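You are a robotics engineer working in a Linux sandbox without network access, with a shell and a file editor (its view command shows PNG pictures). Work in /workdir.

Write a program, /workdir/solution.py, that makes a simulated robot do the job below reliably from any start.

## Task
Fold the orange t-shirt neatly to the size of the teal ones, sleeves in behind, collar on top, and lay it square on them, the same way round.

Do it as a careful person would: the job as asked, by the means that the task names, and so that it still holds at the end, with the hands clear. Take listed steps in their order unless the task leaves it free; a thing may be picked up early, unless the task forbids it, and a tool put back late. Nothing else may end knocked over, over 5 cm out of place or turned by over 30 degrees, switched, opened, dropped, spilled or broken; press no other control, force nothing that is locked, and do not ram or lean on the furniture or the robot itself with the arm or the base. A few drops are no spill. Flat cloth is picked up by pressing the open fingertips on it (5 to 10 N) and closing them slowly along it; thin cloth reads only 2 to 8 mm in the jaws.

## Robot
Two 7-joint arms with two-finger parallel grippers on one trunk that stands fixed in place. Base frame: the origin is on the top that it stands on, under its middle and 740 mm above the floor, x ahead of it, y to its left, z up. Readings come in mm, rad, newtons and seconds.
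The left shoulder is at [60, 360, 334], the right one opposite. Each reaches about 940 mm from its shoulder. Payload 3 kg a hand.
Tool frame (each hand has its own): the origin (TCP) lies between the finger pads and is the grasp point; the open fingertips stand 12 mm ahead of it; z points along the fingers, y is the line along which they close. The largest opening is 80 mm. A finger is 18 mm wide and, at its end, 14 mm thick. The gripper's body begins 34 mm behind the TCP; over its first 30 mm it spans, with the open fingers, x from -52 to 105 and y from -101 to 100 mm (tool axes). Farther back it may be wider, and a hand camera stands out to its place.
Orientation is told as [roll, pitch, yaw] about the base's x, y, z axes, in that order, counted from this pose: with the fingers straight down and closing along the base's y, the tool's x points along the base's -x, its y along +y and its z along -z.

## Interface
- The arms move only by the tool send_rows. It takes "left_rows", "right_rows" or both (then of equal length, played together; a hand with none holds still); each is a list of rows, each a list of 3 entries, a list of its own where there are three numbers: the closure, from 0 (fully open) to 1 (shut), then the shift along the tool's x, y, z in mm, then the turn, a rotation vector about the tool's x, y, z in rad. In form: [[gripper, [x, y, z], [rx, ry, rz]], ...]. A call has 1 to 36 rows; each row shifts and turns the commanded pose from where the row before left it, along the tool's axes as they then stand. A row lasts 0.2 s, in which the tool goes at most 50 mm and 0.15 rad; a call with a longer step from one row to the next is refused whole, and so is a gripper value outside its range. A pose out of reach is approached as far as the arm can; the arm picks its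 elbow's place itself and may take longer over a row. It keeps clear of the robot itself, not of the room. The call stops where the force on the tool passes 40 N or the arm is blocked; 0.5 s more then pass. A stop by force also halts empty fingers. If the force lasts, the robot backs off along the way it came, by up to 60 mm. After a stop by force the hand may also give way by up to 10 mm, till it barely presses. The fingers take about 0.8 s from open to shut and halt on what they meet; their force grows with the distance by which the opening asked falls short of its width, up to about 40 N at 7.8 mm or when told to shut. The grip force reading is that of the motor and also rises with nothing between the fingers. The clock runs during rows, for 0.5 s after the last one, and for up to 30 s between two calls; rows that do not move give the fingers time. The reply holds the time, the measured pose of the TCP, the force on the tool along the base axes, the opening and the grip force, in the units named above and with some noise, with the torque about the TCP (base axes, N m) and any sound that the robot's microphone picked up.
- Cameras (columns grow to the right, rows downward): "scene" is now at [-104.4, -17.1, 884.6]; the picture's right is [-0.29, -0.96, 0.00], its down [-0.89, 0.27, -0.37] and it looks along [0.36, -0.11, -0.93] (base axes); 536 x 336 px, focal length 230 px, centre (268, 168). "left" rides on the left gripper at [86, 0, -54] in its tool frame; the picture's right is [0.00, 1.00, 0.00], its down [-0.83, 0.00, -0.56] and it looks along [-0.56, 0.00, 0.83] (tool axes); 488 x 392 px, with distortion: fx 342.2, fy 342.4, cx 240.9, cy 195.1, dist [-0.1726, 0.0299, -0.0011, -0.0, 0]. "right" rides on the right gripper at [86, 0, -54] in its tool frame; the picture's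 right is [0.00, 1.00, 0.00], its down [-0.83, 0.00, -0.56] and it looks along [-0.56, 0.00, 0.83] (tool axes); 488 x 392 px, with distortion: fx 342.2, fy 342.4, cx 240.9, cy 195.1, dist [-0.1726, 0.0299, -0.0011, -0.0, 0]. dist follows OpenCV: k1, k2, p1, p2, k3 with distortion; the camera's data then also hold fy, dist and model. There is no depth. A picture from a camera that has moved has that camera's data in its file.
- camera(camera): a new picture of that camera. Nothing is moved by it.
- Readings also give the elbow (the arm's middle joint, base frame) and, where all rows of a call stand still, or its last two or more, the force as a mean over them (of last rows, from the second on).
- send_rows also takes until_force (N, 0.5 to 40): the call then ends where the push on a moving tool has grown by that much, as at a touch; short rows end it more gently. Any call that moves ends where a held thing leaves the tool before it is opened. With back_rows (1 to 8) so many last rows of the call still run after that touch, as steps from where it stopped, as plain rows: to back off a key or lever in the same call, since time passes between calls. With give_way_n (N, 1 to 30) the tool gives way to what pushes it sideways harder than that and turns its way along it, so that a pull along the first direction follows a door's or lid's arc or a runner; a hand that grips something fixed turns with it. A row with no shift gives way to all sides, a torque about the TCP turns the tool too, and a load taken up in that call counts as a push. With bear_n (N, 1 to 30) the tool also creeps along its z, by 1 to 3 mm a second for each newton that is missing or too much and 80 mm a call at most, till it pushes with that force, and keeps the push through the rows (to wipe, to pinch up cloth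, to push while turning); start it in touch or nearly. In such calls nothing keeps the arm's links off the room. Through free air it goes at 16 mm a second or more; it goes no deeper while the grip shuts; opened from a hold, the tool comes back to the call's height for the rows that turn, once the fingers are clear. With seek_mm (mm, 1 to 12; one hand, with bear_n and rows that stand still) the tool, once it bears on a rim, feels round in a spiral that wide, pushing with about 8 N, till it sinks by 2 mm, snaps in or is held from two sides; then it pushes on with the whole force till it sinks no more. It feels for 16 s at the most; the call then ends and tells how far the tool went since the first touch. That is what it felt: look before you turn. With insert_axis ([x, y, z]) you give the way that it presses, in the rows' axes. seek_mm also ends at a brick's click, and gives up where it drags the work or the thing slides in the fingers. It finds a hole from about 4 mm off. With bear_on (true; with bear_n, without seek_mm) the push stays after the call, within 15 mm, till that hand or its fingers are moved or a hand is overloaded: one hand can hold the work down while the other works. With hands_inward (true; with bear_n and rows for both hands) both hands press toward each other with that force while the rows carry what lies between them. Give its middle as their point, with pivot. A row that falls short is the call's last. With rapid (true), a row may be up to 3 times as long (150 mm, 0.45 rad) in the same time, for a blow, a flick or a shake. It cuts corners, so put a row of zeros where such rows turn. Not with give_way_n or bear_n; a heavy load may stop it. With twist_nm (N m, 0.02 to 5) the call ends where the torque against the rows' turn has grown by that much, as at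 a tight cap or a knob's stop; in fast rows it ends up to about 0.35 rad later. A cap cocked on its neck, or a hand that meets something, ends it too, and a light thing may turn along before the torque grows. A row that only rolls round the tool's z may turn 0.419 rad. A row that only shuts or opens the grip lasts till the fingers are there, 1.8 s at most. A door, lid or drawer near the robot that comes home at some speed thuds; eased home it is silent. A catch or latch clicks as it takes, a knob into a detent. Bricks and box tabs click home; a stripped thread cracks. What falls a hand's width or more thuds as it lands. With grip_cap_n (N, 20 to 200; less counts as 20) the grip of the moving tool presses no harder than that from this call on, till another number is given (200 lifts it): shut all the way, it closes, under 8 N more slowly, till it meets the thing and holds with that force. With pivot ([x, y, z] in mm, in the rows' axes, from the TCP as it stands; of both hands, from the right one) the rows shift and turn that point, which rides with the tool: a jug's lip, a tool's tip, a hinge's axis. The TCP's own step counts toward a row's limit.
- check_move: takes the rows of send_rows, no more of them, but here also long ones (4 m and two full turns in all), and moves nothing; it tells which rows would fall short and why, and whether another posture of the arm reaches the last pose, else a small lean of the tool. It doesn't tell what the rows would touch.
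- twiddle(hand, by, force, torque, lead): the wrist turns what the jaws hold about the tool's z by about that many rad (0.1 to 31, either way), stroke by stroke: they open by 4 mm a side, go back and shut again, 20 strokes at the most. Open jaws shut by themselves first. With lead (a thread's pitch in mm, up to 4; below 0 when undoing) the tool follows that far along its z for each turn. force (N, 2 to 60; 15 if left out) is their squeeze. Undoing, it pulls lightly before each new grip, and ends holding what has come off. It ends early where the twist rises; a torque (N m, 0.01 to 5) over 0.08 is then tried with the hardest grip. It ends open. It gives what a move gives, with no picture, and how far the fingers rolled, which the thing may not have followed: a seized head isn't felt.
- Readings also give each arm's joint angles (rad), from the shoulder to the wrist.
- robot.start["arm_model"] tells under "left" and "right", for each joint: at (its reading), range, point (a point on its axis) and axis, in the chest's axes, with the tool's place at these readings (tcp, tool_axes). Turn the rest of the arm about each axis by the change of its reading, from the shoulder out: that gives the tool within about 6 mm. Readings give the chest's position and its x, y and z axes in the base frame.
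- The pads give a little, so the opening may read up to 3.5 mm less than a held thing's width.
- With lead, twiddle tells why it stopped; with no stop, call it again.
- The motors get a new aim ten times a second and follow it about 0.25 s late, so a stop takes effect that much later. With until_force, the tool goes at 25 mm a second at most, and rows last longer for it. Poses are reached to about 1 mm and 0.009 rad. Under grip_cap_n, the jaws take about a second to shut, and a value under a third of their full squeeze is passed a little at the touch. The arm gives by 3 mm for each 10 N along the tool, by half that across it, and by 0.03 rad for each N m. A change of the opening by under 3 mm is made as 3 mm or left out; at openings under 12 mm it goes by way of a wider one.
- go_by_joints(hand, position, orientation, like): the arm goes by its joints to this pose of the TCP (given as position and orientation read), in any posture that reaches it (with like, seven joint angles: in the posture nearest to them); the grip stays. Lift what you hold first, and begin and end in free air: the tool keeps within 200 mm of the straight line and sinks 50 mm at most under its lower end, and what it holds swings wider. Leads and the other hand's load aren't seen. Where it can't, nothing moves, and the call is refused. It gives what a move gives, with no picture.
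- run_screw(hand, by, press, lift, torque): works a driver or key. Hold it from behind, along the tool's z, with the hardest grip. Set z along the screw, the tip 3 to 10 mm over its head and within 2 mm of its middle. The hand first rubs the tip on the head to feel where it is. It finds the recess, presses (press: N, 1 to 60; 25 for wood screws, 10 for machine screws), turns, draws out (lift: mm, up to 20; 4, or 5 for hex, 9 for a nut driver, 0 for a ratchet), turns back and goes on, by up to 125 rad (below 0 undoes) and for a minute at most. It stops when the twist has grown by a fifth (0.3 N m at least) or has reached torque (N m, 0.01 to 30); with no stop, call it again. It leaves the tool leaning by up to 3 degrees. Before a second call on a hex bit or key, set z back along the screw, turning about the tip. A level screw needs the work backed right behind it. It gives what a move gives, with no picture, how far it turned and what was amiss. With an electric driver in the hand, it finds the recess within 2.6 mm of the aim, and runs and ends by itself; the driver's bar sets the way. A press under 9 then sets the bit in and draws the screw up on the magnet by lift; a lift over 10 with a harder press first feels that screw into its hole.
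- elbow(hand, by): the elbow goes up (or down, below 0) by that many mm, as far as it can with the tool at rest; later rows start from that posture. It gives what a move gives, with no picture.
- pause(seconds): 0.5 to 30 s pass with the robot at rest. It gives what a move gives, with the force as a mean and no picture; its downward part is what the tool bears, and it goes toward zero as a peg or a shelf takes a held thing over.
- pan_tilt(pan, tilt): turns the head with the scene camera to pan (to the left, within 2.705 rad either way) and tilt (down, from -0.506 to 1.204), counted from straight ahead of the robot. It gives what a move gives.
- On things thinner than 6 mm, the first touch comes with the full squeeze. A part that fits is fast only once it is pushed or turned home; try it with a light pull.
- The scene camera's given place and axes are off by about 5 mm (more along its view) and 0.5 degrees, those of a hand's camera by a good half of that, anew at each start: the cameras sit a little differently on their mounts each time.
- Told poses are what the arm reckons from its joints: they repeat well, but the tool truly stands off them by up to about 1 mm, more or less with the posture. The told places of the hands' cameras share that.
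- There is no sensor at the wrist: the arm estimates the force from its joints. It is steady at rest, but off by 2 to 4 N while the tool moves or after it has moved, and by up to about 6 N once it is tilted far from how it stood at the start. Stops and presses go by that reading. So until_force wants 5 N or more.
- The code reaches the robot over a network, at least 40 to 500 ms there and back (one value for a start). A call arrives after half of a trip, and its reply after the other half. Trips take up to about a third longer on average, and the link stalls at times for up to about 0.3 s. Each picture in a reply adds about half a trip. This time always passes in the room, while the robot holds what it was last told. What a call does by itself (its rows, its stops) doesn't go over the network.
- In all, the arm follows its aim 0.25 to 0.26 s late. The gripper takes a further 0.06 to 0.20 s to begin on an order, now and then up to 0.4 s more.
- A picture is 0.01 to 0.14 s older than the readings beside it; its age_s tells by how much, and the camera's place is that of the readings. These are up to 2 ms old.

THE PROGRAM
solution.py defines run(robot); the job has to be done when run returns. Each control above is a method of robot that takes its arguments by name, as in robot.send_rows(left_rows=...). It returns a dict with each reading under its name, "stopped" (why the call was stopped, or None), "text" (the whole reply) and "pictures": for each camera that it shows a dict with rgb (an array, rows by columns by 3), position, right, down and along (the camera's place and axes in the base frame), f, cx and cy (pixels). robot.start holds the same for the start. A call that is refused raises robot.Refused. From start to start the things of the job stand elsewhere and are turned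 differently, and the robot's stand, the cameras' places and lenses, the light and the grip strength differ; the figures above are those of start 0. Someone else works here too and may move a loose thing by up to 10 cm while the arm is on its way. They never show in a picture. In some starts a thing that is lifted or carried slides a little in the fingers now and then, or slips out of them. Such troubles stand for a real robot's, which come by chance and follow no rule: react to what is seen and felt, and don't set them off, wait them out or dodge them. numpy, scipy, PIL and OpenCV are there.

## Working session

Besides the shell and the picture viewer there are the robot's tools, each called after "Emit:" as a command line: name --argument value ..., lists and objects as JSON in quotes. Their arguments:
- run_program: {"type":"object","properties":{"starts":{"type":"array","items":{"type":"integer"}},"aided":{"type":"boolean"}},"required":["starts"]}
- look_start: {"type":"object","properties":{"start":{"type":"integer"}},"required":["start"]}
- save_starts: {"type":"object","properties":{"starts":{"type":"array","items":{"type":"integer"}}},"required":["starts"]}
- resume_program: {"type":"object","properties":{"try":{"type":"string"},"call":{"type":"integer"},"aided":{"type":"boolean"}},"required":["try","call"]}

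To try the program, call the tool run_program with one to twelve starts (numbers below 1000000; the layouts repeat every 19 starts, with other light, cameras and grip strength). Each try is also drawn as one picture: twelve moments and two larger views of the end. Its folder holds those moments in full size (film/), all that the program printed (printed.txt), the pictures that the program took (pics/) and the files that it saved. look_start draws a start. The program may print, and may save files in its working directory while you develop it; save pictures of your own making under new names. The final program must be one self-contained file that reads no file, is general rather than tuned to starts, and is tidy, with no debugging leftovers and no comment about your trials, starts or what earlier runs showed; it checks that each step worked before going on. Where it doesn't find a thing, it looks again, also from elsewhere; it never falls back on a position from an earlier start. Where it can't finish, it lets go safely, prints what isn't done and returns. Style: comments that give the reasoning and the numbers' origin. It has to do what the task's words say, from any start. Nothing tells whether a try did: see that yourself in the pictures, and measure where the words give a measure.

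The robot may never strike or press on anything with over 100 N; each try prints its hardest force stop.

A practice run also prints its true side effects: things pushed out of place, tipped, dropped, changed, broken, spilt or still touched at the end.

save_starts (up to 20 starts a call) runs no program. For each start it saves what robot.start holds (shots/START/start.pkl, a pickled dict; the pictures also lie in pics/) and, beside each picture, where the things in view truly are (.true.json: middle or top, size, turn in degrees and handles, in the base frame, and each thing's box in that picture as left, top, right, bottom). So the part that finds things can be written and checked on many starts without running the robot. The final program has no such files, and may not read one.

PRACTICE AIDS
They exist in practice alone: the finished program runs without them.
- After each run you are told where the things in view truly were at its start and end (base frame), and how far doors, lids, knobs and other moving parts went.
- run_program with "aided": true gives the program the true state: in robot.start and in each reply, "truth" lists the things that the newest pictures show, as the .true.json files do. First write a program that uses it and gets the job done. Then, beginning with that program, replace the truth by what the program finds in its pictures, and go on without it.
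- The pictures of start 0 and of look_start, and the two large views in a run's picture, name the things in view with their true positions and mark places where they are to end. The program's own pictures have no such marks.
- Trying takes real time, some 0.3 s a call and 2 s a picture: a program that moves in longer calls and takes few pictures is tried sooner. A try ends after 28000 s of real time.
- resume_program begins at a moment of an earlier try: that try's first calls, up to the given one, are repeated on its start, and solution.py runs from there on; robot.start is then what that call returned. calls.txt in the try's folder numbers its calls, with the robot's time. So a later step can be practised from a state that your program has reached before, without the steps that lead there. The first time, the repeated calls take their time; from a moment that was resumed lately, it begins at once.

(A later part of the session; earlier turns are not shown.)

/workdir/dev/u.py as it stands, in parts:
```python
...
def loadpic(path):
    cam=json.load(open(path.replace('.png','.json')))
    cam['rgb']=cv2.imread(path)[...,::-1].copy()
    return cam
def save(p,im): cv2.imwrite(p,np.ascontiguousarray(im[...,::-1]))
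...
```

View /tmp/m0.png

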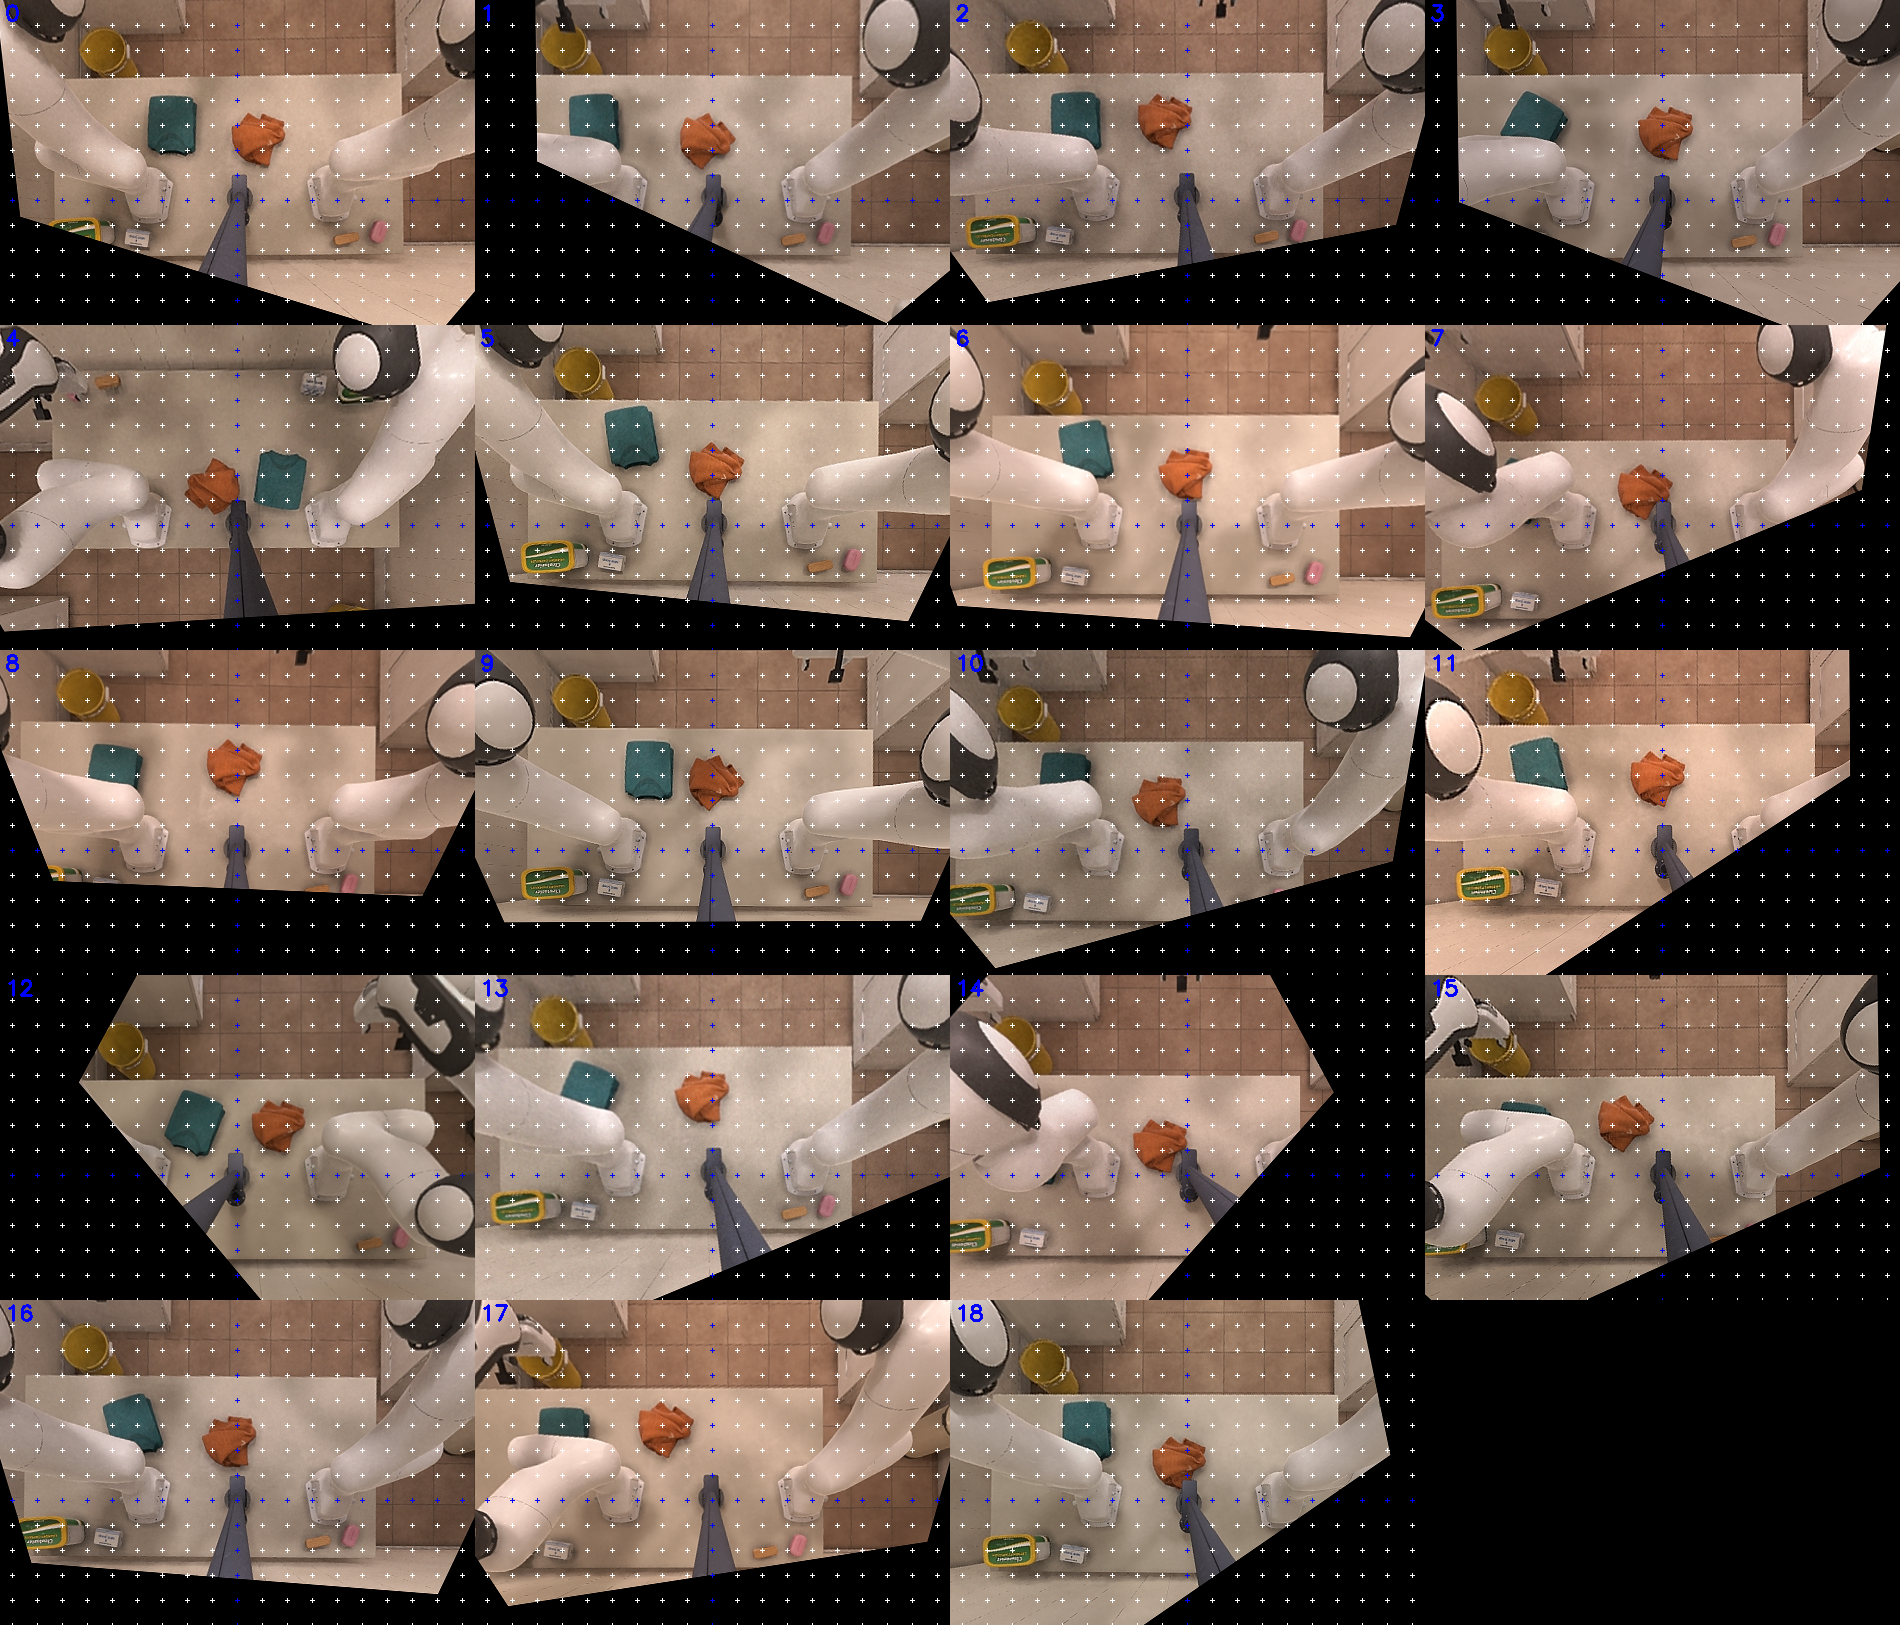

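```bash
cd /workdir; cat > dev/lib0.py <<'E'
import time, json
import numpy as np, cv2
from scipy.spatial.transform import Rotation as Rot
R0=np.diag([-1.,1.,-1.])
def ori(roll=0,pitch=0,yaw=0): return Rot.from_euler('xyz',[roll,pitch,yaw]).as_matrix()@R0
def rpy(R): return Rot.from_matrix(R@R0).as_euler('xyz')
class Bot:
    def __init__(s,robot):
        s.r=robot; s.last=robot.start; s.grip={h:(0. if robot.start[h+'_finger_gap']>60 else 1. if robot.start[h+'_finger_gap']<15 else 1-robot.start[h+'_finger_gap']/80) for h in('left','right')}
    def pose(s,h): return np.array(s.last[h+'_position']),ori(*s.last[h+'_orientation'])
    def rows(s,h,path):
        p,R=s.pose(h); out=[]
        for q,Q,g in path:
            out.append([float(g),(R.T@(q-p)).tolist(),Rot.from_matrix(R.T@Q).as_rotvec().tolist()]); p,R=q,Q
        return out
    def send(s,paths,**k):
        n=len(next(iter(paths.values())))
        rows={h:s.rows(h,p) for h,p in paths.items()}
        for i in range(0,n,36):
            t=time.time()
            s.last=s.r.send_rows(**{h+'_rows':r[i:i+36] for h,r in rows.items()},**k)
            L=s.last
            print('t=%.1f real=%.1f n=%d'%(L['time'],time.time()-t,len(next(iter(rows.values()))[i:i+36])),L['stopped'],*[(h,L[h+'_position'],L[h+'_orientation'],L[h+'_ft_force'],L[h+'_finger_gap']) for h in paths],flush=True)
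            if s.last['stopped']: break
        for h,p in paths.items(): s.grip[h]=p[-1][2]
        return s.last
    def move(s,step=45,turn=0.14,hold=0,**goals):
        k={a:goals.pop(a) for a in list(goals) if a not in('left','right')}
        G={};n=1
        for h,g in goals.items():
            p,R=s.pose(h); g=list(g)+[None]*3
            q=p if g[0] is None else np.array(g[0],float); Q=R if g[1] is None else g[1]; c=s.grip[h] if g[2] is None else g[2]
            w=Rot.from_matrix(R.T@Q).as_rotvec(); G[h]=(p,R,q,w,c)
            n=max(n,int(np.ceil(np.linalg.norm(q-p)/step)),int(np.ceil(np.linalg.norm(w)/turn)))
        return s.send({h:[(p+(q-p)*min(1,i/n),R@Rot.from_rotvec(w*min(1,i/n)).as_matrix(),c) for i in range(1,n+1+hold)] for h,(p,R,q,w,c) in G.items()},**k)
    def pic(s,c):
        t=time.time(); r=s.r.camera(camera=c); print('pic',c,time.time()-t, r.get('truth')); return r['pictures'][c]
E
cat > dev/e1.py <<'E'
def run(robot):
    b=Bot(robot)
    b.last=robot.pan_tilt(pan=0,tilt=1.2); print(b.last['text'], list(b.last['pictures']))
    b.move(left=([400,270,300],ori(0,0.59,0)),right=([380,-200,300],ori(0,0.59,0)))
    print(b.last['text'], list(b.last['pictures']))
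    b.move(left=([350,270,300],ori(0,0.59,0)),right=([300,-70,220],ori(0,0.59,0)))
    b.pic('left'); b.pic('right'); b.pic('scene')
    b.move(right=([240,-70,120],ori(0,0,0)))
    b.move(right=([240,-70,20],ori(0,0,0)),until_force=6)
    print(b.last['text'])
    b.move(right=(None,None,1),hold=4)
    print(b.last['text'])
    b.move(right=([300,-70,450],))
    print(b.last['text'])
    b.pic('scene')
E
cat dev/lib0.py dev/e1.py > solution.py
```

```text
(no output)
```

Emit:
run_program --starts '[0]' --aided true

```text
start 0: the program ran to its end; ended at 20 s after 11 calls; force stops 0; side effects: kite tee is still touched; picture: runs/003_start0/film.png
truly, at the start (base frame, mm): orange t-shirt middle [232.0, -69.0, 22.0], its own corners (two of the hem, then the upper outer ends) [[279.0, -39.0, 3.0], [229.0, -75.0, 2.0], [191.0, -12.0, 1.0], [291.0, -177.0, 2.0]], the middle of its top edge [191.0, -110.0, 2.0], 22% lying open
truly, at the end (base frame, mm): orange t-shirt middle [289.0, -65.0, 403.0], its own corners (two of the hem, then the upper outer ends) [[333.0, -66.0, 406.0], [284.0, -69.0, 418.0], [244.0, -8.0, 287.0], [340.0, -81.0, 320.0]], the middle of its top edge [229.0, -76.0, 348.0], 14% lying open; folded teal t-shirt middle [290.0, 264.0, 31.0], turned 88.0 degrees; folded teal t-shirt middle [280.0, 263.0, 10.0], turned 85.0 degrees
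005, 0.004, -0.004], [0.0, 0.2, 3.3], 13.0)
time: 16.5
left_position: [350.4, 269.5, 299.5]
left_orientation: [0.007, 0.595, 0.007]
left_ft_force: [3.7, 1.6, 1.9]
left_mean force: [3.65, 1.71, 1.87]
left_wrist_torque: [0.14, 0.34, 0.36]
left_finger_gap: 79.9
left_gripper_force: 0.1
left_joint angles: [0.164, -0.328, 0.054, 2.475, 0.131, 1.581, 0.176]
left_elbow: [36.1, 359.9, 659.9]
right_position: [240.4, -69.9, 27.9]
right_orientation: [0.005, 0.004, -0.004]
right_ft_force: [0.0, 0.2, 3.3]
right_mean force: [0.38, 0.6, 3.3]
right_wrist_torque: [-0.1, -0.12, 0.06]
right_finger_gap: 13.0
right_gripper_force: 40.0
right_joint angles: [0.698, 0.286, 0.145, 2.812, -0.681, 0.056, 1.52]
right_elbow: [181.0, -242.9, 614.0]
right joints allow a turn about the tool's z of: [1.92, -5.585]
chest position: [0.1, -0.1, 333.9]
chest axes: [[1.0, 0.0, 0.0], [0.0, 1.0, 0.0], [0.0, 0.0, 1.0]]
head pan, tilt: [0.0, 1.199]
t=19.4 real=30.6 n=10 None ('right', [299.1, -70.1, 449.1], [0.005, 0.004, -0.004], [-0.2, 1.2, -1.7], 12.7)
time: 19.4
left_position: [350.4, 269.4, 299.5]
left_orientation: [0.009, 0.595, 0.007]
left_ft_force: [2.5, 0.9, 2.0]
left_wrist_torque: [0.27, 0.26, 0.28]
left_finger_gap: 79.9
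left_gripper_force: 0.0
left_joint angles: [0.164, -0.328, 0.054, 2.475, 0.131, 1.581, 0.176]
left_elbow: [36.1, 359.9, 659.9]
right_position: [299.1, -70.1, 449.1]
right_orientation: [0.005, 0.004, -0.004]
right_ft_force: [-0.2, 1.2, -1.7]
right_wrist_torque: [-0.12, -0.08, 0.15]
right_finger_gap: 12.7
right_gripper_force: 40.2
right_joint angles: [0.456, -0.621, 0.325, 2.328, 0.195, 1.414, 0.695]
right_elbow: [-60.1, -389.0, 637.0]
right joints allow a turn about the tool's z of: [1.92, -5.585]
chest position: [0.1, -0.1, 333.9]
chest axes: [[1.0, 0.0, 0.0], [0.0, 1.0, 0.0], [0.0, 0.0, 1.0]]
head pan, tilt: [0.0, 1.199]
pic scene 5.076430797576904 [{'name': 'orange t-shirt', 'centre': [289.0, -65.0, 403.0], 'corners': [[388.0, -36.0, 397.0], [224.0, -8.0, 302.0], [192.0, -95.0, 352.0], [312.0, -138.0, 385.0]], 'top_z': 469.0, 'own_corners': [[333.0, -66.0, 406.0], [284.0, -69.0, 418.0], [243.0, -9.0, 287.0], [340.0, -83.0, 320.0]], 'lies_open': 0.14, 'neck': [229.0, -77.0, 348.0]}, {'name': 'folded teal t-shirt', 'centre': [290.0, 264.0, 31.0], 'size': [189.0, 229.0, 21.0], 'yaw': 88.0, 'tilt': 0, 'foot_top_z': [21.0, 42.0]}, {'name': 'folded teal t-shirt', 'centre': [280.0, 263.0, 10.0], 'size': [189.0, 229.0, 21.0], 'yaw': 85.0, 'tilt': 0, 'foot_top_z': [-2.0, 22.0]}]
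```

```bash
cd /workdir; ls -R runs/003_start0; cat runs/003_start0/calls.txt; grep -E "^(t=|pic|time)" runs/003_start0/printed.txt | cut -c1-250; head -60 runs/003_start0/printed.txt
```

```text
runs/003_start0:
calls.txt
film
film.png
pics
printed.txt
solution.py

runs/003_start0/film:
00_0s.png
01_5s.png
02_5s.png
03_6s.png
04_6s.png
05_13s.png
06_13s.png
07_19s.png
08_19s.png
09_20s.png
10_20s.png
11_20s.png

runs/003_start0/pics:
000_left.json
000_left.png
000_right.json
000_right.png
000_scene.json
000_scene.png
005_left.json
005_left.png
006_right.json
006_right.png
007_scene.json
007_scene.png
014_scene.json
014_scene.png
1 1.4 s pan_tilt
2 3.5 s send_rows
3 5.1 s send_rows
4 5.4 s camera
5 5.9 s camera
6 6.3 s camera
7 8.2 s send_rows
8 13.1 s send_rows
9 16.5 s send_rows
10 19.4 s send_rows
11 19.7 s camera
time: 1.4
t=3.5 real=1.7 n=7 None ('left', [399.2, 270.2, 300.7], [-0.007, 0.583, -0.002], [1.9, 0.0, 0.5], 79.9) ('right', [380.0, -200.6, 299.5], [0.0, 0.587, 0.0], [0.1, 1.5, -0.5], 79.9)
time: 3.5
t=5.1 real=1.1 n=4 None ('left', [350.1, 269.7, 299.4], [0.009, 0.595, 0.007], [2.8, 1.7, 2.3], 79.9) ('right', [299.5, -69.2, 220.7], [-0.004, 0.588, -0.002], [-0.6, 1.1, -0.3], 79.9)
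pic left 1.2294249534606934 [{'name': 'orange t-shirt', 'centre': [232.0, -69.0, 22.0], 'corners': [[339.0, -37.0, 15.0], [215.0, 25.0, 17.0], [131.0, -115.0, 11.0], [303.0, -177.0, 5.0]], 'top_z': 65.0, 'own_corners': [[279.0, -39.0, 3.0], [229.0, -
pic right 0.8727941513061523 [{'name': 'orange t-shirt', 'centre': [232.0, -69.0, 22.0], 'corners': [[339.0, -37.0, 15.0], [215.0, 25.0, 17.0], [131.0, -115.0, 11.0], [303.0, -177.0, 5.0]], 'top_z': 65.0, 'own_corners': [[279.0, -39.0, 3.0], [229.0, 
pic scene 0.7548506259918213 [{'name': 'orange t-shirt', 'centre': [232.0, -69.0, 22.0], 'corners': [[339.0, -37.0, 15.0], [215.0, 25.0, 17.0], [131.0, -115.0, 11.0], [303.0, -177.0, 5.0]], 'top_z': 65.0, 'own_corners': [[279.0, -39.0, 3.0], [229.0, 
t=8.2 real=1.3 n=5 None ('right', [239.5, -69.8, 120.1], [-0.002, 0.002, 0.002], [0.4, 2.1, -0.4], 79.9)
t=13.1 real=19.4 n=3 stopped in row 3 (right hand): the force on the tool changed by as much as was asked; the commanded pose now lies on the row's line, as far along as the tool got ('right', [240.1, -68.8, 27.9], [0.005, 0.002, 0.002], [0.9, 1.0, 3
time: 13.1
t=16.5 real=30.4 n=5 None ('right', [240.4, -69.9, 27.9], [0.005, 0.004, -0.004], [0.0, 0.2, 3.3], 13.0)
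time: 16.5
t=19.4 real=30.6 n=10 None ('right', [299.1, -70.1, 449.1], [0.005, 0.004, -0.004], [-0.2, 1.2, -1.7], 12.7)
time: 19.4
pic scene 5.076430797576904 [{'name': 'orange t-shirt', 'centre': [289.0, -65.0, 403.0], 'corners': [[388.0, -36.0, 397.0], [224.0, -8.0, 302.0], [192.0, -95.0, 352.0], [312.0, -138.0, 385.0]], 'top_z': 469.0, 'own_corners': [[333.0, -66.0, 406.0], [
time: 1.4
left_position: [670.9, 159.1, 268.3]
left_orientation: [0.0, -0.002, 0.001]
left_ft_force: [0.4, -0.3, -0.2]
left_wrist_torque: [0.04, 0.06, -0.01]
left_finger_gap: 79.9
left_gripper_force: 0.1
left_joint angles: [0.248, 0.342, 0.079, 1.775, -0.03, 1.025, 0.339]
left_elbow: [236.0, 308.8, 603.7]
right_position: [600.9, -298.2, 353.3]
right_orientation: [0.0, 0.0, 0.0]
right_ft_force: [0.1, 0.0, 0.0]
right_wrist_torque: [-0.04, 0.04, 0.02]
right_finger_gap: 79.9
right_gripper_force: 0.0
right_joint angles: [0.07, -0.026, 0.044, 2.044, 0.0, 1.122, 0.113]
right_elbow: [134.1, -351.1, 652.0]
chest position: [0.1, -0.1, 333.9]
chest axes: [[1.0, 0.0, 0.0], [0.0, 1.0, 0.0], [0.0, 0.0, 1.0]]
head pan, tilt: [0.0, 1.199] []
t=3.5 real=1.7 n=7 None ('left', [399.2, 270.2, 300.7], [-0.007, 0.583, -0.002], [1.9, 0.0, 0.5], 79.9) ('right', [380.0, -200.6, 299.5], [0.0, 0.587, 0.0], [0.1, 1.5, -0.5], 79.9)
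time: 3.5
left_position: [399.2, 270.2, 300.7]
left_orientation: [-0.007, 0.583, -0.002]
left_ft_force: [1.9, 0.0, 0.5]
left_wrist_torque: [0.23, 0.34, 0.29]
left_finger_gap: 79.9
left_gripper_force: 0.0
left_joint angles: [0.154, -0.194, 0.038, 2.337, 0.117, 1.573, 0.155]
left_elbow: [78.9, 353.9, 660.1]
right_position: [380.0, -200.6, 299.5]
right_orientation: [0.0, 0.587, 0.0]
right_ft_force: [0.1, 1.5, -0.5]
right_wrist_torque: [-0.03, 0.24, 0.23]
right_finger_gap: 79.9
right_gripper_force: 0.0
right_joint angles: [0.19, -0.192, 0.155, 2.339, 0.213, 1.555, 0.271]
right_elbow: [76.9, -344.0, 660.0]
left joints allow a turn about the tool's z of: [3.84, -1.92]
right joints allow a turn about the tool's z of: [1.745, -4.014]
chest position: [0.1, -0.1, 333.9]
chest axes: [[1.0, 0.0, 0.0], [0.0, 1.0, 0.0], [0.0, 0.0, 1.0]]
head pan, tilt: [0.0, 1.199] []
t=5.1 real=1.1 n=4 None ('left', [350.1, 269.7, 299.4], [0.009, 0.595, 0.007], [2.8, 1.7, 2.3], 79.9) ('right', [299.5, -69.2, 220.7], [-0.004, 0.588, -0.002], [-0.6, 1.1, -0.3], 79.9)
pic left 1.2294249534606934 [{'name': 'orange t-shirt', 'centre': [232.0, -69.0, 22.0], 'corners': [[339.0, -37.0, 15.0], [215.0, 25.0, 17.0], [131.0, -115.0, 11.0], [303.0, -177.0, 5.0]], 'top_z': 65.0, 'own_corners': [[279.0, -39.0, 3.0], [229.0, -75.0, 2.0], [191.0, -12.0, 1.0], [291.0, -177.0, 2.0]], 'lies_open': 0.22, 'neck': [191.0, -110.0, 2.0]}, {'name': 'folded teal t-shirt', 'centre': [290.0, 264.0, 31.0], 'size': [189.0, 229.0, 21.0], 'yaw': 88.0, 'tilt': 0, 'foot_top_z': [21.0, 42.0]}, {'name': 'folded teal t-shirt', 'centre': [280.0, 263.0, 10.0], 'size': [189.0, 229.0, 21.0], 'yaw': 85.0, 'tilt': 0, 'foot_top_z': [-2.0, 22.0]}]
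pic right 0.8727941513061523 [{'name': 'orange t-shirt', 'centre': [232.0, -69.0, 22.0], 'corners': [[339.0, -37.0, 15.0], [215.0, 25.0, 17.0], [131.0, -115.0, 11.0], [303.0, -177.0, 5.0]], 'top_z': 65.0, 'own_corners': [[279.0, -39.0, 3.0], [229.0, -75.0, 2.0], [191.0, -12.0, 1.0], [291.0, -177.0, 2.0]], 'lies_open': 0.22, 'neck': [191.0, -110.0, 2.0]}, {'name': 'folded teal t-shirt', 'centre': [290.0, 264.0, 31.0], 'size': [189.0, 229.0, 21.0], 'yaw': 88.0, 'tilt': 0, 'foot_top_z': [21.0, 42.0]}, {'name': 'folded teal t-shirt', 'centre': [280.0, 263.0, 10.0], 'size': [189.0, 229.0, 21.0], 'yaw': 85.0, 'tilt': 0, 'foot_top_z': [-2.0, 22.0]}]
pic scene 0.7548506259918213 [{'name': 'orange t-shirt', 'centre': [232.0, -69.0, 22.0], 'corners': [[339.0, -37.0, 15.0], [215.0, 25.0, 17.0], [131.0, -115.0, 11.0], [303.0, -177.0, 5.0]], 'top_z': 65.0, 'own_corners': [[279.0, -39.0, 3.0], [229.0, -75.0, 2.0], [191.0, -12.0, 1.0], [291.0, -177.0, 2.0]], 'lies_open': 0.22, 'neck': [191.0, -110.0, 2.0]}, {'name': 'folded teal t-shirt', 'centre': [290.0, 264.0, 31.0], 'size': [189.0, 229.0, 21.0], 'yaw': 88.0, 'tilt': 0, 'foot_top_z': [21.0, 42.0]}, {'name': 'folded teal t-shirt', 'centre': [280.0, 263.0, 10.0], 'size': [189.0, 229.0, 21.0], 'yaw': 85.0, 'tilt': 0, 'foot_top_z': [-2.0, 22.0]}]
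t=8.2 real=1.3 n=5 None ('right', [239.5, -69.8, 120.1], [-0.002, 0.002, 0.002], [0.4, 2.1, -0.4], 79.9)
t=13.1 real=19.4 n=3 stopped in row 3 (right hand): the force on the tool changed by as much as was asked; the commanded pose now lies on the row's line, as far along as the tool got ('right', [240.1, -68.8, 27.9], [0.005, 0.002, 0.002], [0.9, 1.0, 3.0], 79.9)
time: 13.1
left_position: [350.4, 269.5, 299.4]
left_orientation: [0.007, 0.595, 0.007]
left_ft_force: [3.7, 1.6, 1.8]
left_wrist_torque: [0.14, 0.36, 0.37]
left_finger_gap: 79.9
left_gripper_force: 0.2
left_joint angles: [0.164, -0.328, 0.054, 2.475, 0.131, 1.581, 0.176]
left_elbow: [36.1, 359.9, 659.9]
right_position: [240.1, -68.8, 27.9]
right_orientation: [0.005, 0.002, 0.002]
```

View /workdir/runs/003_start0/film.png

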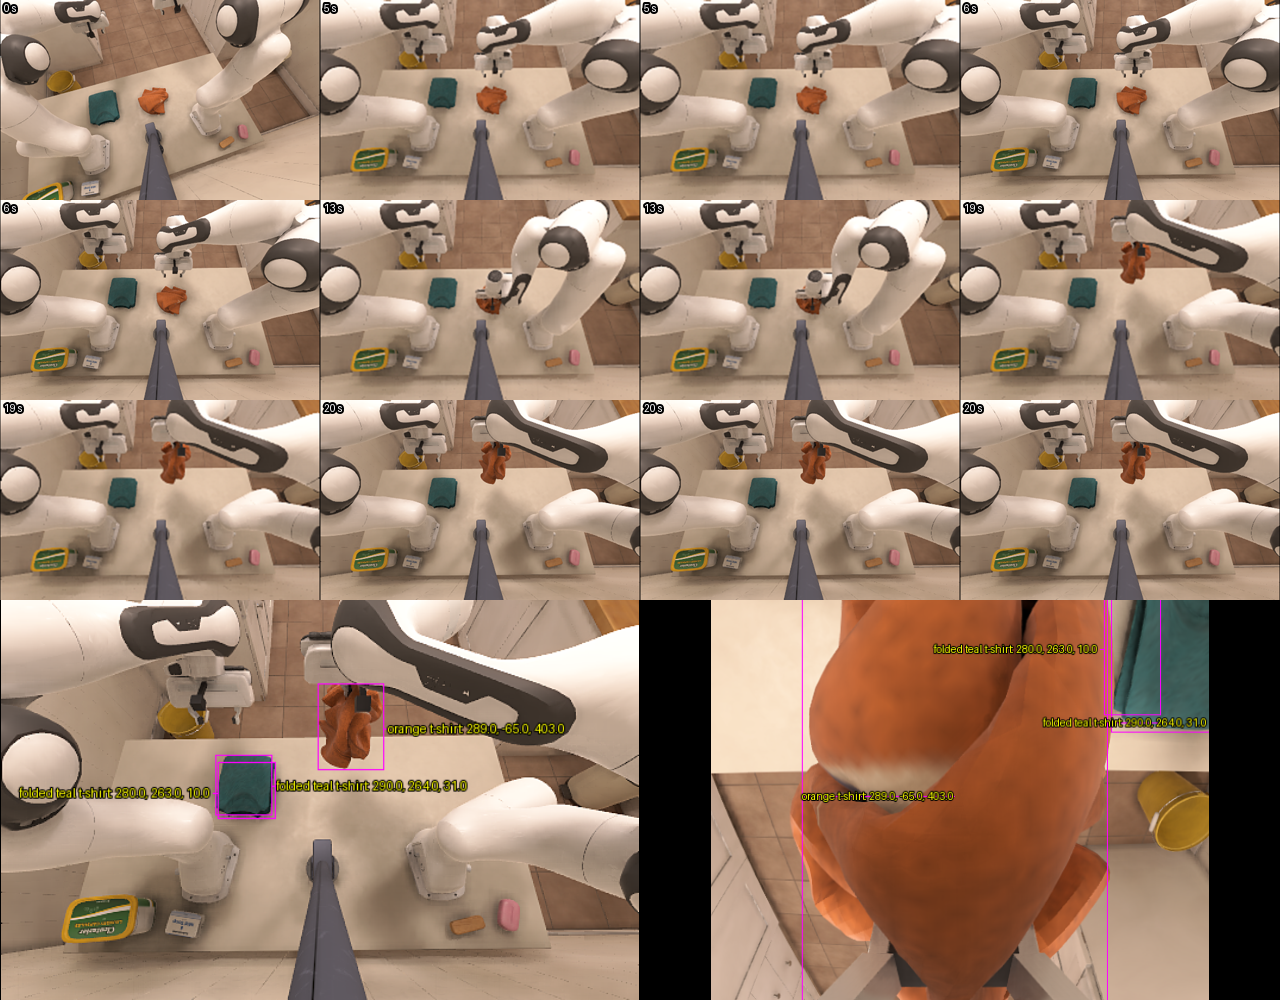

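```bash
cd /workdir; which gcc g++ cc clang rustc go tcc; pip list 2>/dev/null; python3 --version; lscpu | head -20; cd dev; python3 -c "
from u import *
a=loadpic('../runs/003_start0/pics/005_left.png')['rgb'];b=loadpic('../runs/003_start0/pics/006_right.png')['rgb']
save('/tmp/m0.png',cv2.resize(np.hstack([a,b]),None,fx=2,fy=2,interpolation=cv2.INTER_CUBIC))"
```

```text
Python 3.13.15which: no gcc in (/usr/local/sbin:/usr/local/bin:/usr/sbin:/usr/bin:/sbin:/bin)
which: no g++ in (/usr/local/sbin:/usr/local/bin:/usr/sbin:/usr/bin:/sbin:/bin)
which: no cc in (/usr/local/sbin:/usr/local/bin:/usr/sbin:/usr/bin:/sbin:/bin)
which: no clang in (/usr/local/sbin:/usr/local/bin:/usr/sbin:/usr/bin:/sbin:/bin)
which: no rustc in (/usr/local/sbin:/usr/local/bin:/usr/sbin:/usr/bin:/sbin:/bin)
which: no go in (/usr/local/sbin:/usr/local/bin:/usr/sbin:/usr/bin:/sbin:/bin)
which: no tcc in (/usr/local/sbin:/usr/local/bin:/usr/sbin:/usr/bin:/sbin:/bin)
bash: lscpu: command not found
```

View /tmp/m0.png

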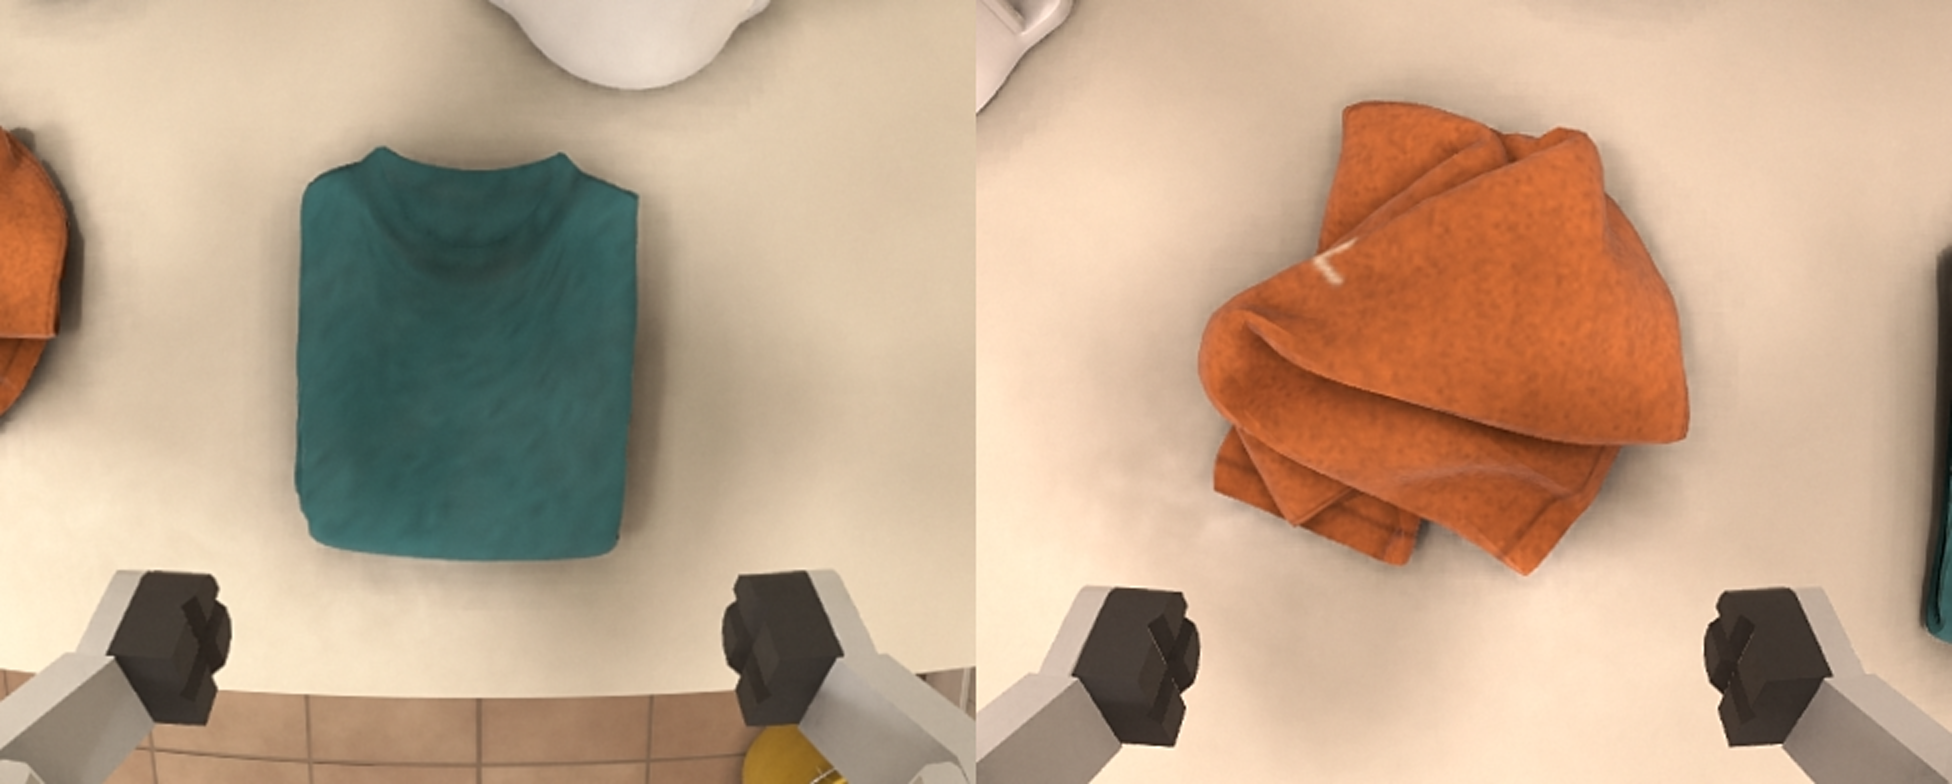

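```bash
cd /workdir; cat > dev/e2.py <<'E'
def run(robot):
    b=Bot(robot)
    b.last=robot.pan_tilt(pan=0,tilt=1.2)
    b.move(left=([420,330,350],ori(0,0,0)),right=([420,-200,200],ori(0,0,0)))
    def chk(h,*poses):
        rows=b.rows(h,[(np.array(p,float),R,0) for p,R in poses])
        t=time.time()
        try: r=robot.check_move(**{h+'_rows':rows})
        except Exception as e: print(poses[-1][0],'EXC',e); return
        print(poses[-1][0],np.round(rpy(poses[-1][1]),2),'%.1f'%(time.time()-t),{k:v for k,v in r.items()},flush=True)
    for x,y in [(300,-100),(200,-100),(100,-100),(100,0),(150,0),(200,0),(250,-200),(300,-360),(350,-360),(250,-300),(150,-150),(100,100),(200,200),(300,300),(300,400),(50,-100),(0,-100),(200,-550),(100,-600),(70,-650)]:
        chk('right',([x,y,120],ori()),([x,y,12],ori()))
    b.move(right=([420,-150,250],ori(0,1.3,0)))
    b.pic('right')
    b.move(right=([420,-50,450],ori(0,1.6,0)))
    b.pic('right')
    b.move(right=([420,-50,650],ori(0,1.9,0)))
    b.pic('right'); b.pic('scene')
E
cat dev/lib0.py dev/e2.py > solution.py
```

```text
(no output)
```

Emit:
run_program --starts '[0,4,7,14]'

```text
start 0: the program ran to its end; ended at 17 s after 29 calls; force stops 0; side effects: none; picture: runs/004_start0/film.png
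truly, at the start (base frame, mm): orange t-shirt middle [232.0, -69.0, 22.0], its own corners (two of the hem, then the upper outer ends) [[279.0, -39.0, 3.0], [229.0, -75.0, 2.0], [191.0, -12.0, 1.0], [291.0, -177.0, 2.0]], the middle of its top edge [191.0, -110.0, 2.0], 22% lying open
truly, at the end (base frame, mm): orange t-shirt middle [232.0, -69.0, 22.0], its own corners (two of the hem, then the upper outer ends) [[279.0, -39.0, 3.0], [229.0, -75.0, 2.0], [191.0, -12.0, 1.0], [291.0, -177.0, 2.0]], the middle of its top edge [191.0, -110.0, 2.0], 22% lying open; folded teal t-shirt middle [290.0, 264.0, 31.0], turned 88.0 degrees; folded teal t-shirt middle [280.0, 263.0, 10.0], turned 85.0 degrees
posture reaches the last pose from here; it does with the tool turned by [0.192, 0.192, 0.0] rad about the base axes)', 'right hand would fall short': 'row 1, 2 (row 1: joint 2, 4 at its end (1 is at the shoulder); short by 144.0 mm and 0.0 rad; no clear posture reaches the last pose from here; it does with the tool turned by [0.192, 0.192, 0.0] rad about the base axes)', 'pictures': {}}
[0, -100, 12] [0. 0. 0.] 0.9 {'stopped': None, 'text': 'right hand would fall short: row 1, 2 (row 1: joint 2, 4 at its end (1 is at the shoulder); short by 208.0 mm and 0.0 rad; no clear posture reaches the last pose from here)', 'right hand would fall short': 'row 1, 2 (row 1: joint 2, 4 at its end (1 is at the shoulder); short by 208.0 mm and 0.0 rad; no clear posture reaches the last pose from here)', 'pictures': {}}
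[200, -550, 12] [0. 0. 0.] 0.9 {'stopped': None, 'text': "right hand would fall short: row 1, 2 (row 1: the arm would meet the robot's body; short by 239.0 mm and 0.0 rad; another posture of the arm reaches the last pose)", 'right hand would fall short': "row 1, 2 (row 1: the arm would meet the robot's body; short by 239.0 mm and 0.0 rad; another posture of the arm reaches the last pose)", 'pictures': {}}
[100, -600, 12] [0. 0. 0.] 0.8 {'stopped': None, 'text': "right hand would fall short: row 1, 2 (row 1: the arm would meet the robot's body; short by 355.0 mm and 0.0 rad; another posture of the arm reaches the last pose)", 'right hand would fall short': "row 1, 2 (row 1: the arm would meet the robot's body; short by 355.0 mm and 0.0 rad; another posture of the arm reaches the last pose)", 'pictures': {}}
[70, -650, 12] [0. 0. 0.] 0.8 {'stopped': None, 'text': "right hand would fall short: row 1, 2 (row 1: the arm would meet the robot's body; short by 410.0 mm and 0.0 rad; another posture of the arm reaches the last pose)", 'right hand would fall short': "row 1, 2 (row 1: the arm would meet the robot's body; short by 410.0 mm and 0.0 rad; another posture of the arm reaches the last pose)", 'pictures': {}}
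t=12.0 real=2.9 n=10 None ('right', [420.7, -149.6, 250.3], [-0.014, 1.298, -0.012], [-1.4, -0.2, -1.3], 79.9)
pic right 1.3724308013916016 None
t=14.2 real=1.8 n=5 None ('right', [419.9, -50.3, 450.5], [2.935, 1.548, 2.938], [-1.0, 0.3, -3.5], 79.9)
pic right 1.089367389678955 None
t=16.4 real=1.5 n=5 None ('right', [423.7, -49.8, 649.2], [3.138, 1.236, 3.133], [-1.4, 0.1, -4.0], 79.9)
pic right 1.1433401107788086 None
pic scene 0.7993507385253906 None

start 4: the program ran to its end; ended at 11 s after 29 calls; force stops 1, the hardest at 40 N; side effects: none; picture: runs/004_start4/film.png
truly, at the start (base frame, mm): orange t-shirt middle [150.0, 89.0, 22.0], its own corners (two of the hem, then the upper outer ends) [[96.0, 76.0, 3.0], [155.0, 94.0, 2.0], [170.0, 22.0, 1.0], [129.0, 210.0, 2.0]], the middle of its top edge [201.0, 114.0, 2.0], 22% lying open; nail brush middle [560.0, 510.0, 17.0], turned -78.0 degrees; bar of soap middle [535.0, 640.0, 15.0], turned -20.0 degrees
truly, at the end (base frame, mm): orange t-shirt middle [150.0, 89.0, 22.0], its own corners (two of the hem, then the upper outer ends) [[96.0, 76.0, 3.0], [155.0, 94.0, 2.0], [170.0, 22.0, 1.0], [129.0, 210.0, 2.0]], the middle of its top edge [201.0, 114.0, 2.0], 22% lying open; soap box middle [550.0, -300.0, 17.0], turned -99.0 degrees; folded teal t-shirt middle [170.0, -167.0, 31.0], turned -99.0 degrees; folded teal t-shirt middle [180.0, -170.0, 10.0], turned -102.0 degrees; lid middle [530.0, -480.0, 114.0], turned -86.0 degrees; nail brush middle [560.0, 510.0, 17.0], turned -78.0 degrees; laundry pod tub middle [530.0, -480.0, 58.0], turned -86.0 degrees
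': {}}
[0, -100, 12] [0. 0. 0.] 0.8 {'stopped': None, 'text': 'right hand would fall short: row 1, 2 (row 1: joint 2, 4 at its end (1 is at the shoulder); short by 208.0 mm and 0.0 rad; no clear posture reaches the last pose from here)', 'right hand would fall short': 'row 1, 2 (row 1: joint 2, 4 at its end (1 is at the shoulder); short by 208.0 mm and 0.0 rad; no clear posture reaches the last pose from here)', 'pictures': {}}
[200, -550, 12] [0. 0. 0.] 0.8 {'stopped': None, 'text': "right hand would fall short: row 1, 2 (row 1: the arm would meet the robot's body; short by 250.0 mm and 0.0 rad; another posture of the arm reaches the last pose)", 'right hand would fall short': "row 1, 2 (row 1: the arm would meet the robot's body; short by 250.0 mm and 0.0 rad; another posture of the arm reaches the last pose)", 'pictures': {}}
[100, -600, 12] [0. 0. 0.] 0.7 {'stopped': None, 'text': "right hand would fall short: row 1, 2 (row 1: the arm would meet the robot's body; short by 364.0 mm and 0.0 rad; another posture of the arm reaches the last pose)", 'right hand would fall short': "row 1, 2 (row 1: the arm would meet the robot's body; short by 364.0 mm and 0.0 rad; another posture of the arm reaches the last pose)", 'pictures': {}}
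[70, -650, 12] [0. 0. 0.] 0.7 {'stopped': None, 'text': "right hand would fall short: row 1, 2 (row 1: the arm would meet the robot's body; short by 419.0 mm and 0.0 rad; another posture of the arm reaches the last pose)", 'right hand would fall short': "row 1, 2 (row 1: the arm would meet the robot's body; short by 419.0 mm and 0.0 rad; another posture of the arm reaches the last pose)", 'pictures': {}}
t=8.7 real=3.5 n=10 stopped in row 9 (right hand): the arm was blocked (hand on something outside); the commanded pose is now the measured one ('right', [407.2, -164.7, 237.0], [0.005, 0.876, 0.009], [0.6, 1.7, -0.2], 80.0)
pic right 1.169767141342163 None
t=9.8 real=1.2 n=6 stopped in row 3 (right hand): the force on the tool passed its limit at 40 N (the readings are from after the stop); the commanded pose is now the measured one ('right', [407.5, -153.5, 259.8], [0.0, 0.951, 0.005], [1.7, 2.5, -1.8], 80.0)
pic right 1.0751700401306152 None
t=10.8 real=1.0 n=9 stopped in row 2 (right hand): the arm was blocked (hand on something outside); the commanded pose is now the measured one ('right', [406.6, -153.1, 262.0], [0.002, 0.96, 0.003], [1.7, -0.2, -0.4], 80.0)
pic right 1.2204806804656982 None
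pic scene 0.7641103267669678 None

start 7: the program ran to its end; ended at 20 s after 29 calls; force stops 0; side effects: none; picture: runs/004_start7/film.png
truly, at the start (base frame, mm): orange t-shirt middle [132.0, 84.0, 22.0], its own corners (two of the hem, then the upper outer ends) [[185.0, 100.0, 3.0], [127.0, 79.0, 2.0], [108.0, 150.0, 1.0], [159.0, -36.0, 2.0]], the middle of its top edge [81.0, 56.0, 2.0], 22% lying open; folded teal t-shirt middle [135.0, 570.0, 31.0], turned 62.0 degrees
truly, at the end (base frame, mm): orange t-shirt middle [132.0, 84.0, 22.0], its own corners (two of the hem, then the upper outer ends) [[185.0, 100.0, 3.0], [127.0, 79.0, 2.0], [108.0, 150.0, 1.0], [159.0, -36.0, 2.0]], the middle of its top edge [81.0, 56.0, 2.0], 22% lying open
r posture reaches the last pose from here; it does with the tool turned by [0.192, 0.192, 0.0] rad about the base axes)', 'right hand would fall short': 'row 1, 2 (row 1: joint 2, 4 at its end (1 is at the shoulder); short by 139.0 mm and 0.0 rad; no clear posture reaches the last pose from here; it does with the tool turned by [0.192, 0.192, 0.0] rad about the base axes)', 'pictures': {}}
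[0, -100, 12] [0. 0. 0.] 1.0 {'stopped': None, 'text': 'right hand would fall short: row 1, 2 (row 1: joint 2, 4 at its end (1 is at the shoulder); short by 206.0 mm and 0.0 rad; no clear posture reaches the last pose from here)', 'right hand would fall short': 'row 1, 2 (row 1: joint 2, 4 at its end (1 is at the shoulder); short by 206.0 mm and 0.0 rad; no clear posture reaches the last pose from here)', 'pictures': {}}
[200, -550, 12] [0. 0. 0.] 1.3 {'stopped': None, 'text': "right hand would fall short: row 1, 2 (row 1: the arm would meet the robot's body; short by 250.0 mm and 0.0 rad; another posture of the arm reaches the last pose)", 'right hand would fall short': "row 1, 2 (row 1: the arm would meet the robot's body; short by 250.0 mm and 0.0 rad; another posture of the arm reaches the last pose)", 'pictures': {}}
[100, -600, 12] [0. 0. 0.] 0.8 {'stopped': None, 'text': "right hand would fall short: row 1, 2 (row 1: the arm would meet the robot's body; short by 365.0 mm and 0.0 rad; another posture of the arm reaches the last pose)", 'right hand would fall short': "row 1, 2 (row 1: the arm would meet the robot's body; short by 365.0 mm and 0.0 rad; another posture of the arm reaches the last pose)", 'pictures': {}}
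[70, -650, 12] [0. 0. 0.] 0.7 {'stopped': None, 'text': "right hand would fall short: row 1, 2 (row 1: the arm would meet the robot's body; short by 411.0 mm and 0.0 rad; another posture of the arm reaches the last pose)", 'right hand would fall short': "row 1, 2 (row 1: the arm would meet the robot's body; short by 411.0 mm and 0.0 rad; another posture of the arm reaches the last pose)", 'pictures': {}}
t=14.5 real=2.7 n=10 None ('right', [421.2, -149.6, 250.3], [-0.018, 1.3, -0.015], [0.7, -1.7, -0.9], 79.9)
pic right 1.5854415893554688 None
t=16.9 real=2.2 n=5 None ('right', [421.0, -50.4, 450.9], [3.004, 1.543, 3.006], [0.2, -1.2, -1.8], 79.9)
pic right 1.653862714767456 None
t=19.3 real=2.1 n=5 None ('right', [421.1, -50.6, 648.7], [-3.126, 1.241, -3.128], [0.1, -2.5, -1.6], 79.9)
pic right 1.388526439666748 None
pic scene 1.1487245559692383 None

start 14: the program ran to its end; ended at 19 s after 29 calls; force stops 0; side effects: none; picture: runs/004_start14/film.png
truly, at the start (base frame, mm): orange t-shirt middle [107.0, 114.0, 22.0], its own corners (two of the hem, then the upper outer ends) [[154.0, 144.0, 3.0], [104.0, 108.0, 2.0], [66.0, 171.0, 1.0], [166.0, 6.0, 2.0]], the middle of its top edge [66.0, 73.0, 2.0], 22% lying open; folded teal t-shirt middle [71.0, 583.0, 10.0], turned 68.0 degrees
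truly, at the end (base frame, mm): orange t-shirt middle [107.0, 114.0, 22.0], its own corners (two of the hem, then the upper outer ends) [[154.0, 144.0, 3.0], [104.0, 108.0, 2.0], [66.0, 171.0, 1.0], [166.0, 6.0, 2.0]], the middle of its top edge [66.0, 73.0, 2.0], 22% lying open
r posture reaches the last pose from here; it does with the tool turned by [0.192, 0.192, 0.0] rad about the base axes)', 'right hand would fall short': 'row 1, 2 (row 1: joint 2, 4 at its end (1 is at the shoulder); short by 144.0 mm and 0.0 rad; no clear posture reaches the last pose from here; it does with the tool turned by [0.192, 0.192, 0.0] rad about the base axes)', 'pictures': {}}
[0, -100, 12] [0. 0. 0.] 0.8 {'stopped': None, 'text': 'right hand would fall short: row 1, 2 (row 1: joint 2, 4 at its end (1 is at the shoulder); short by 208.0 mm and 0.0 rad; no clear posture reaches the last pose from here)', 'right hand would fall short': 'row 1, 2 (row 1: joint 2, 4 at its end (1 is at the shoulder); short by 208.0 mm and 0.0 rad; no clear posture reaches the last pose from here)', 'pictures': {}}
[200, -550, 12] [0. 0. 0.] 0.9 {'stopped': None, 'text': "right hand would fall short: row 1, 2 (row 1: the arm would meet the robot's body; short by 251.0 mm and 0.0 rad; another posture of the arm reaches the last pose)", 'right hand would fall short': "row 1, 2 (row 1: the arm would meet the robot's body; short by 251.0 mm and 0.0 rad; another posture of the arm reaches the last pose)", 'pictures': {}}
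[100, -600, 12] [0. 0. 0.] 0.8 {'stopped': None, 'text': "right hand would fall short: row 1, 2 (row 1: the arm would meet the robot's body; short by 365.0 mm and 0.0 rad; another posture of the arm reaches the last pose)", 'right hand would fall short': "row 1, 2 (row 1: the arm would meet the robot's body; short by 365.0 mm and 0.0 rad; another posture of the arm reaches the last pose)", 'pictures': {}}
[70, -650, 12] [0. 0. 0.] 0.8 {'stopped': None, 'text': "right hand would fall short: row 1, 2 (row 1: the arm would meet the robot's body; short by 419.0 mm and 0.0 rad; another posture of the arm reaches the last pose)", 'right hand would fall short': "row 1, 2 (row 1: the arm would meet the robot's body; short by 419.0 mm and 0.0 rad; another posture of the arm reaches the last pose)", 'pictures': {}}
t=13.5 real=3.2 n=10 None ('right', [419.1, -151.1, 249.9], [0.002, 1.297, 0.002], [1.8, -1.2, 1.0], 80.0)
pic right 1.6676406860351562 None
t=15.8 real=1.9 n=5 None ('right', [420.0, -50.2, 449.7], [-3.025, 1.548, -3.018], [2.0, -0.2, 0.6], 80.0)
pic right 1.2852058410644531 None
t=18.0 real=1.9 n=5 None ('right', [422.8, -50.9, 649.4], [3.131, 1.238, 3.127], [2.7, -0.8, -1.8], 80.0)
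pic right 1.1564910411834717 None
pic scene 0.9252395629882812 None
```

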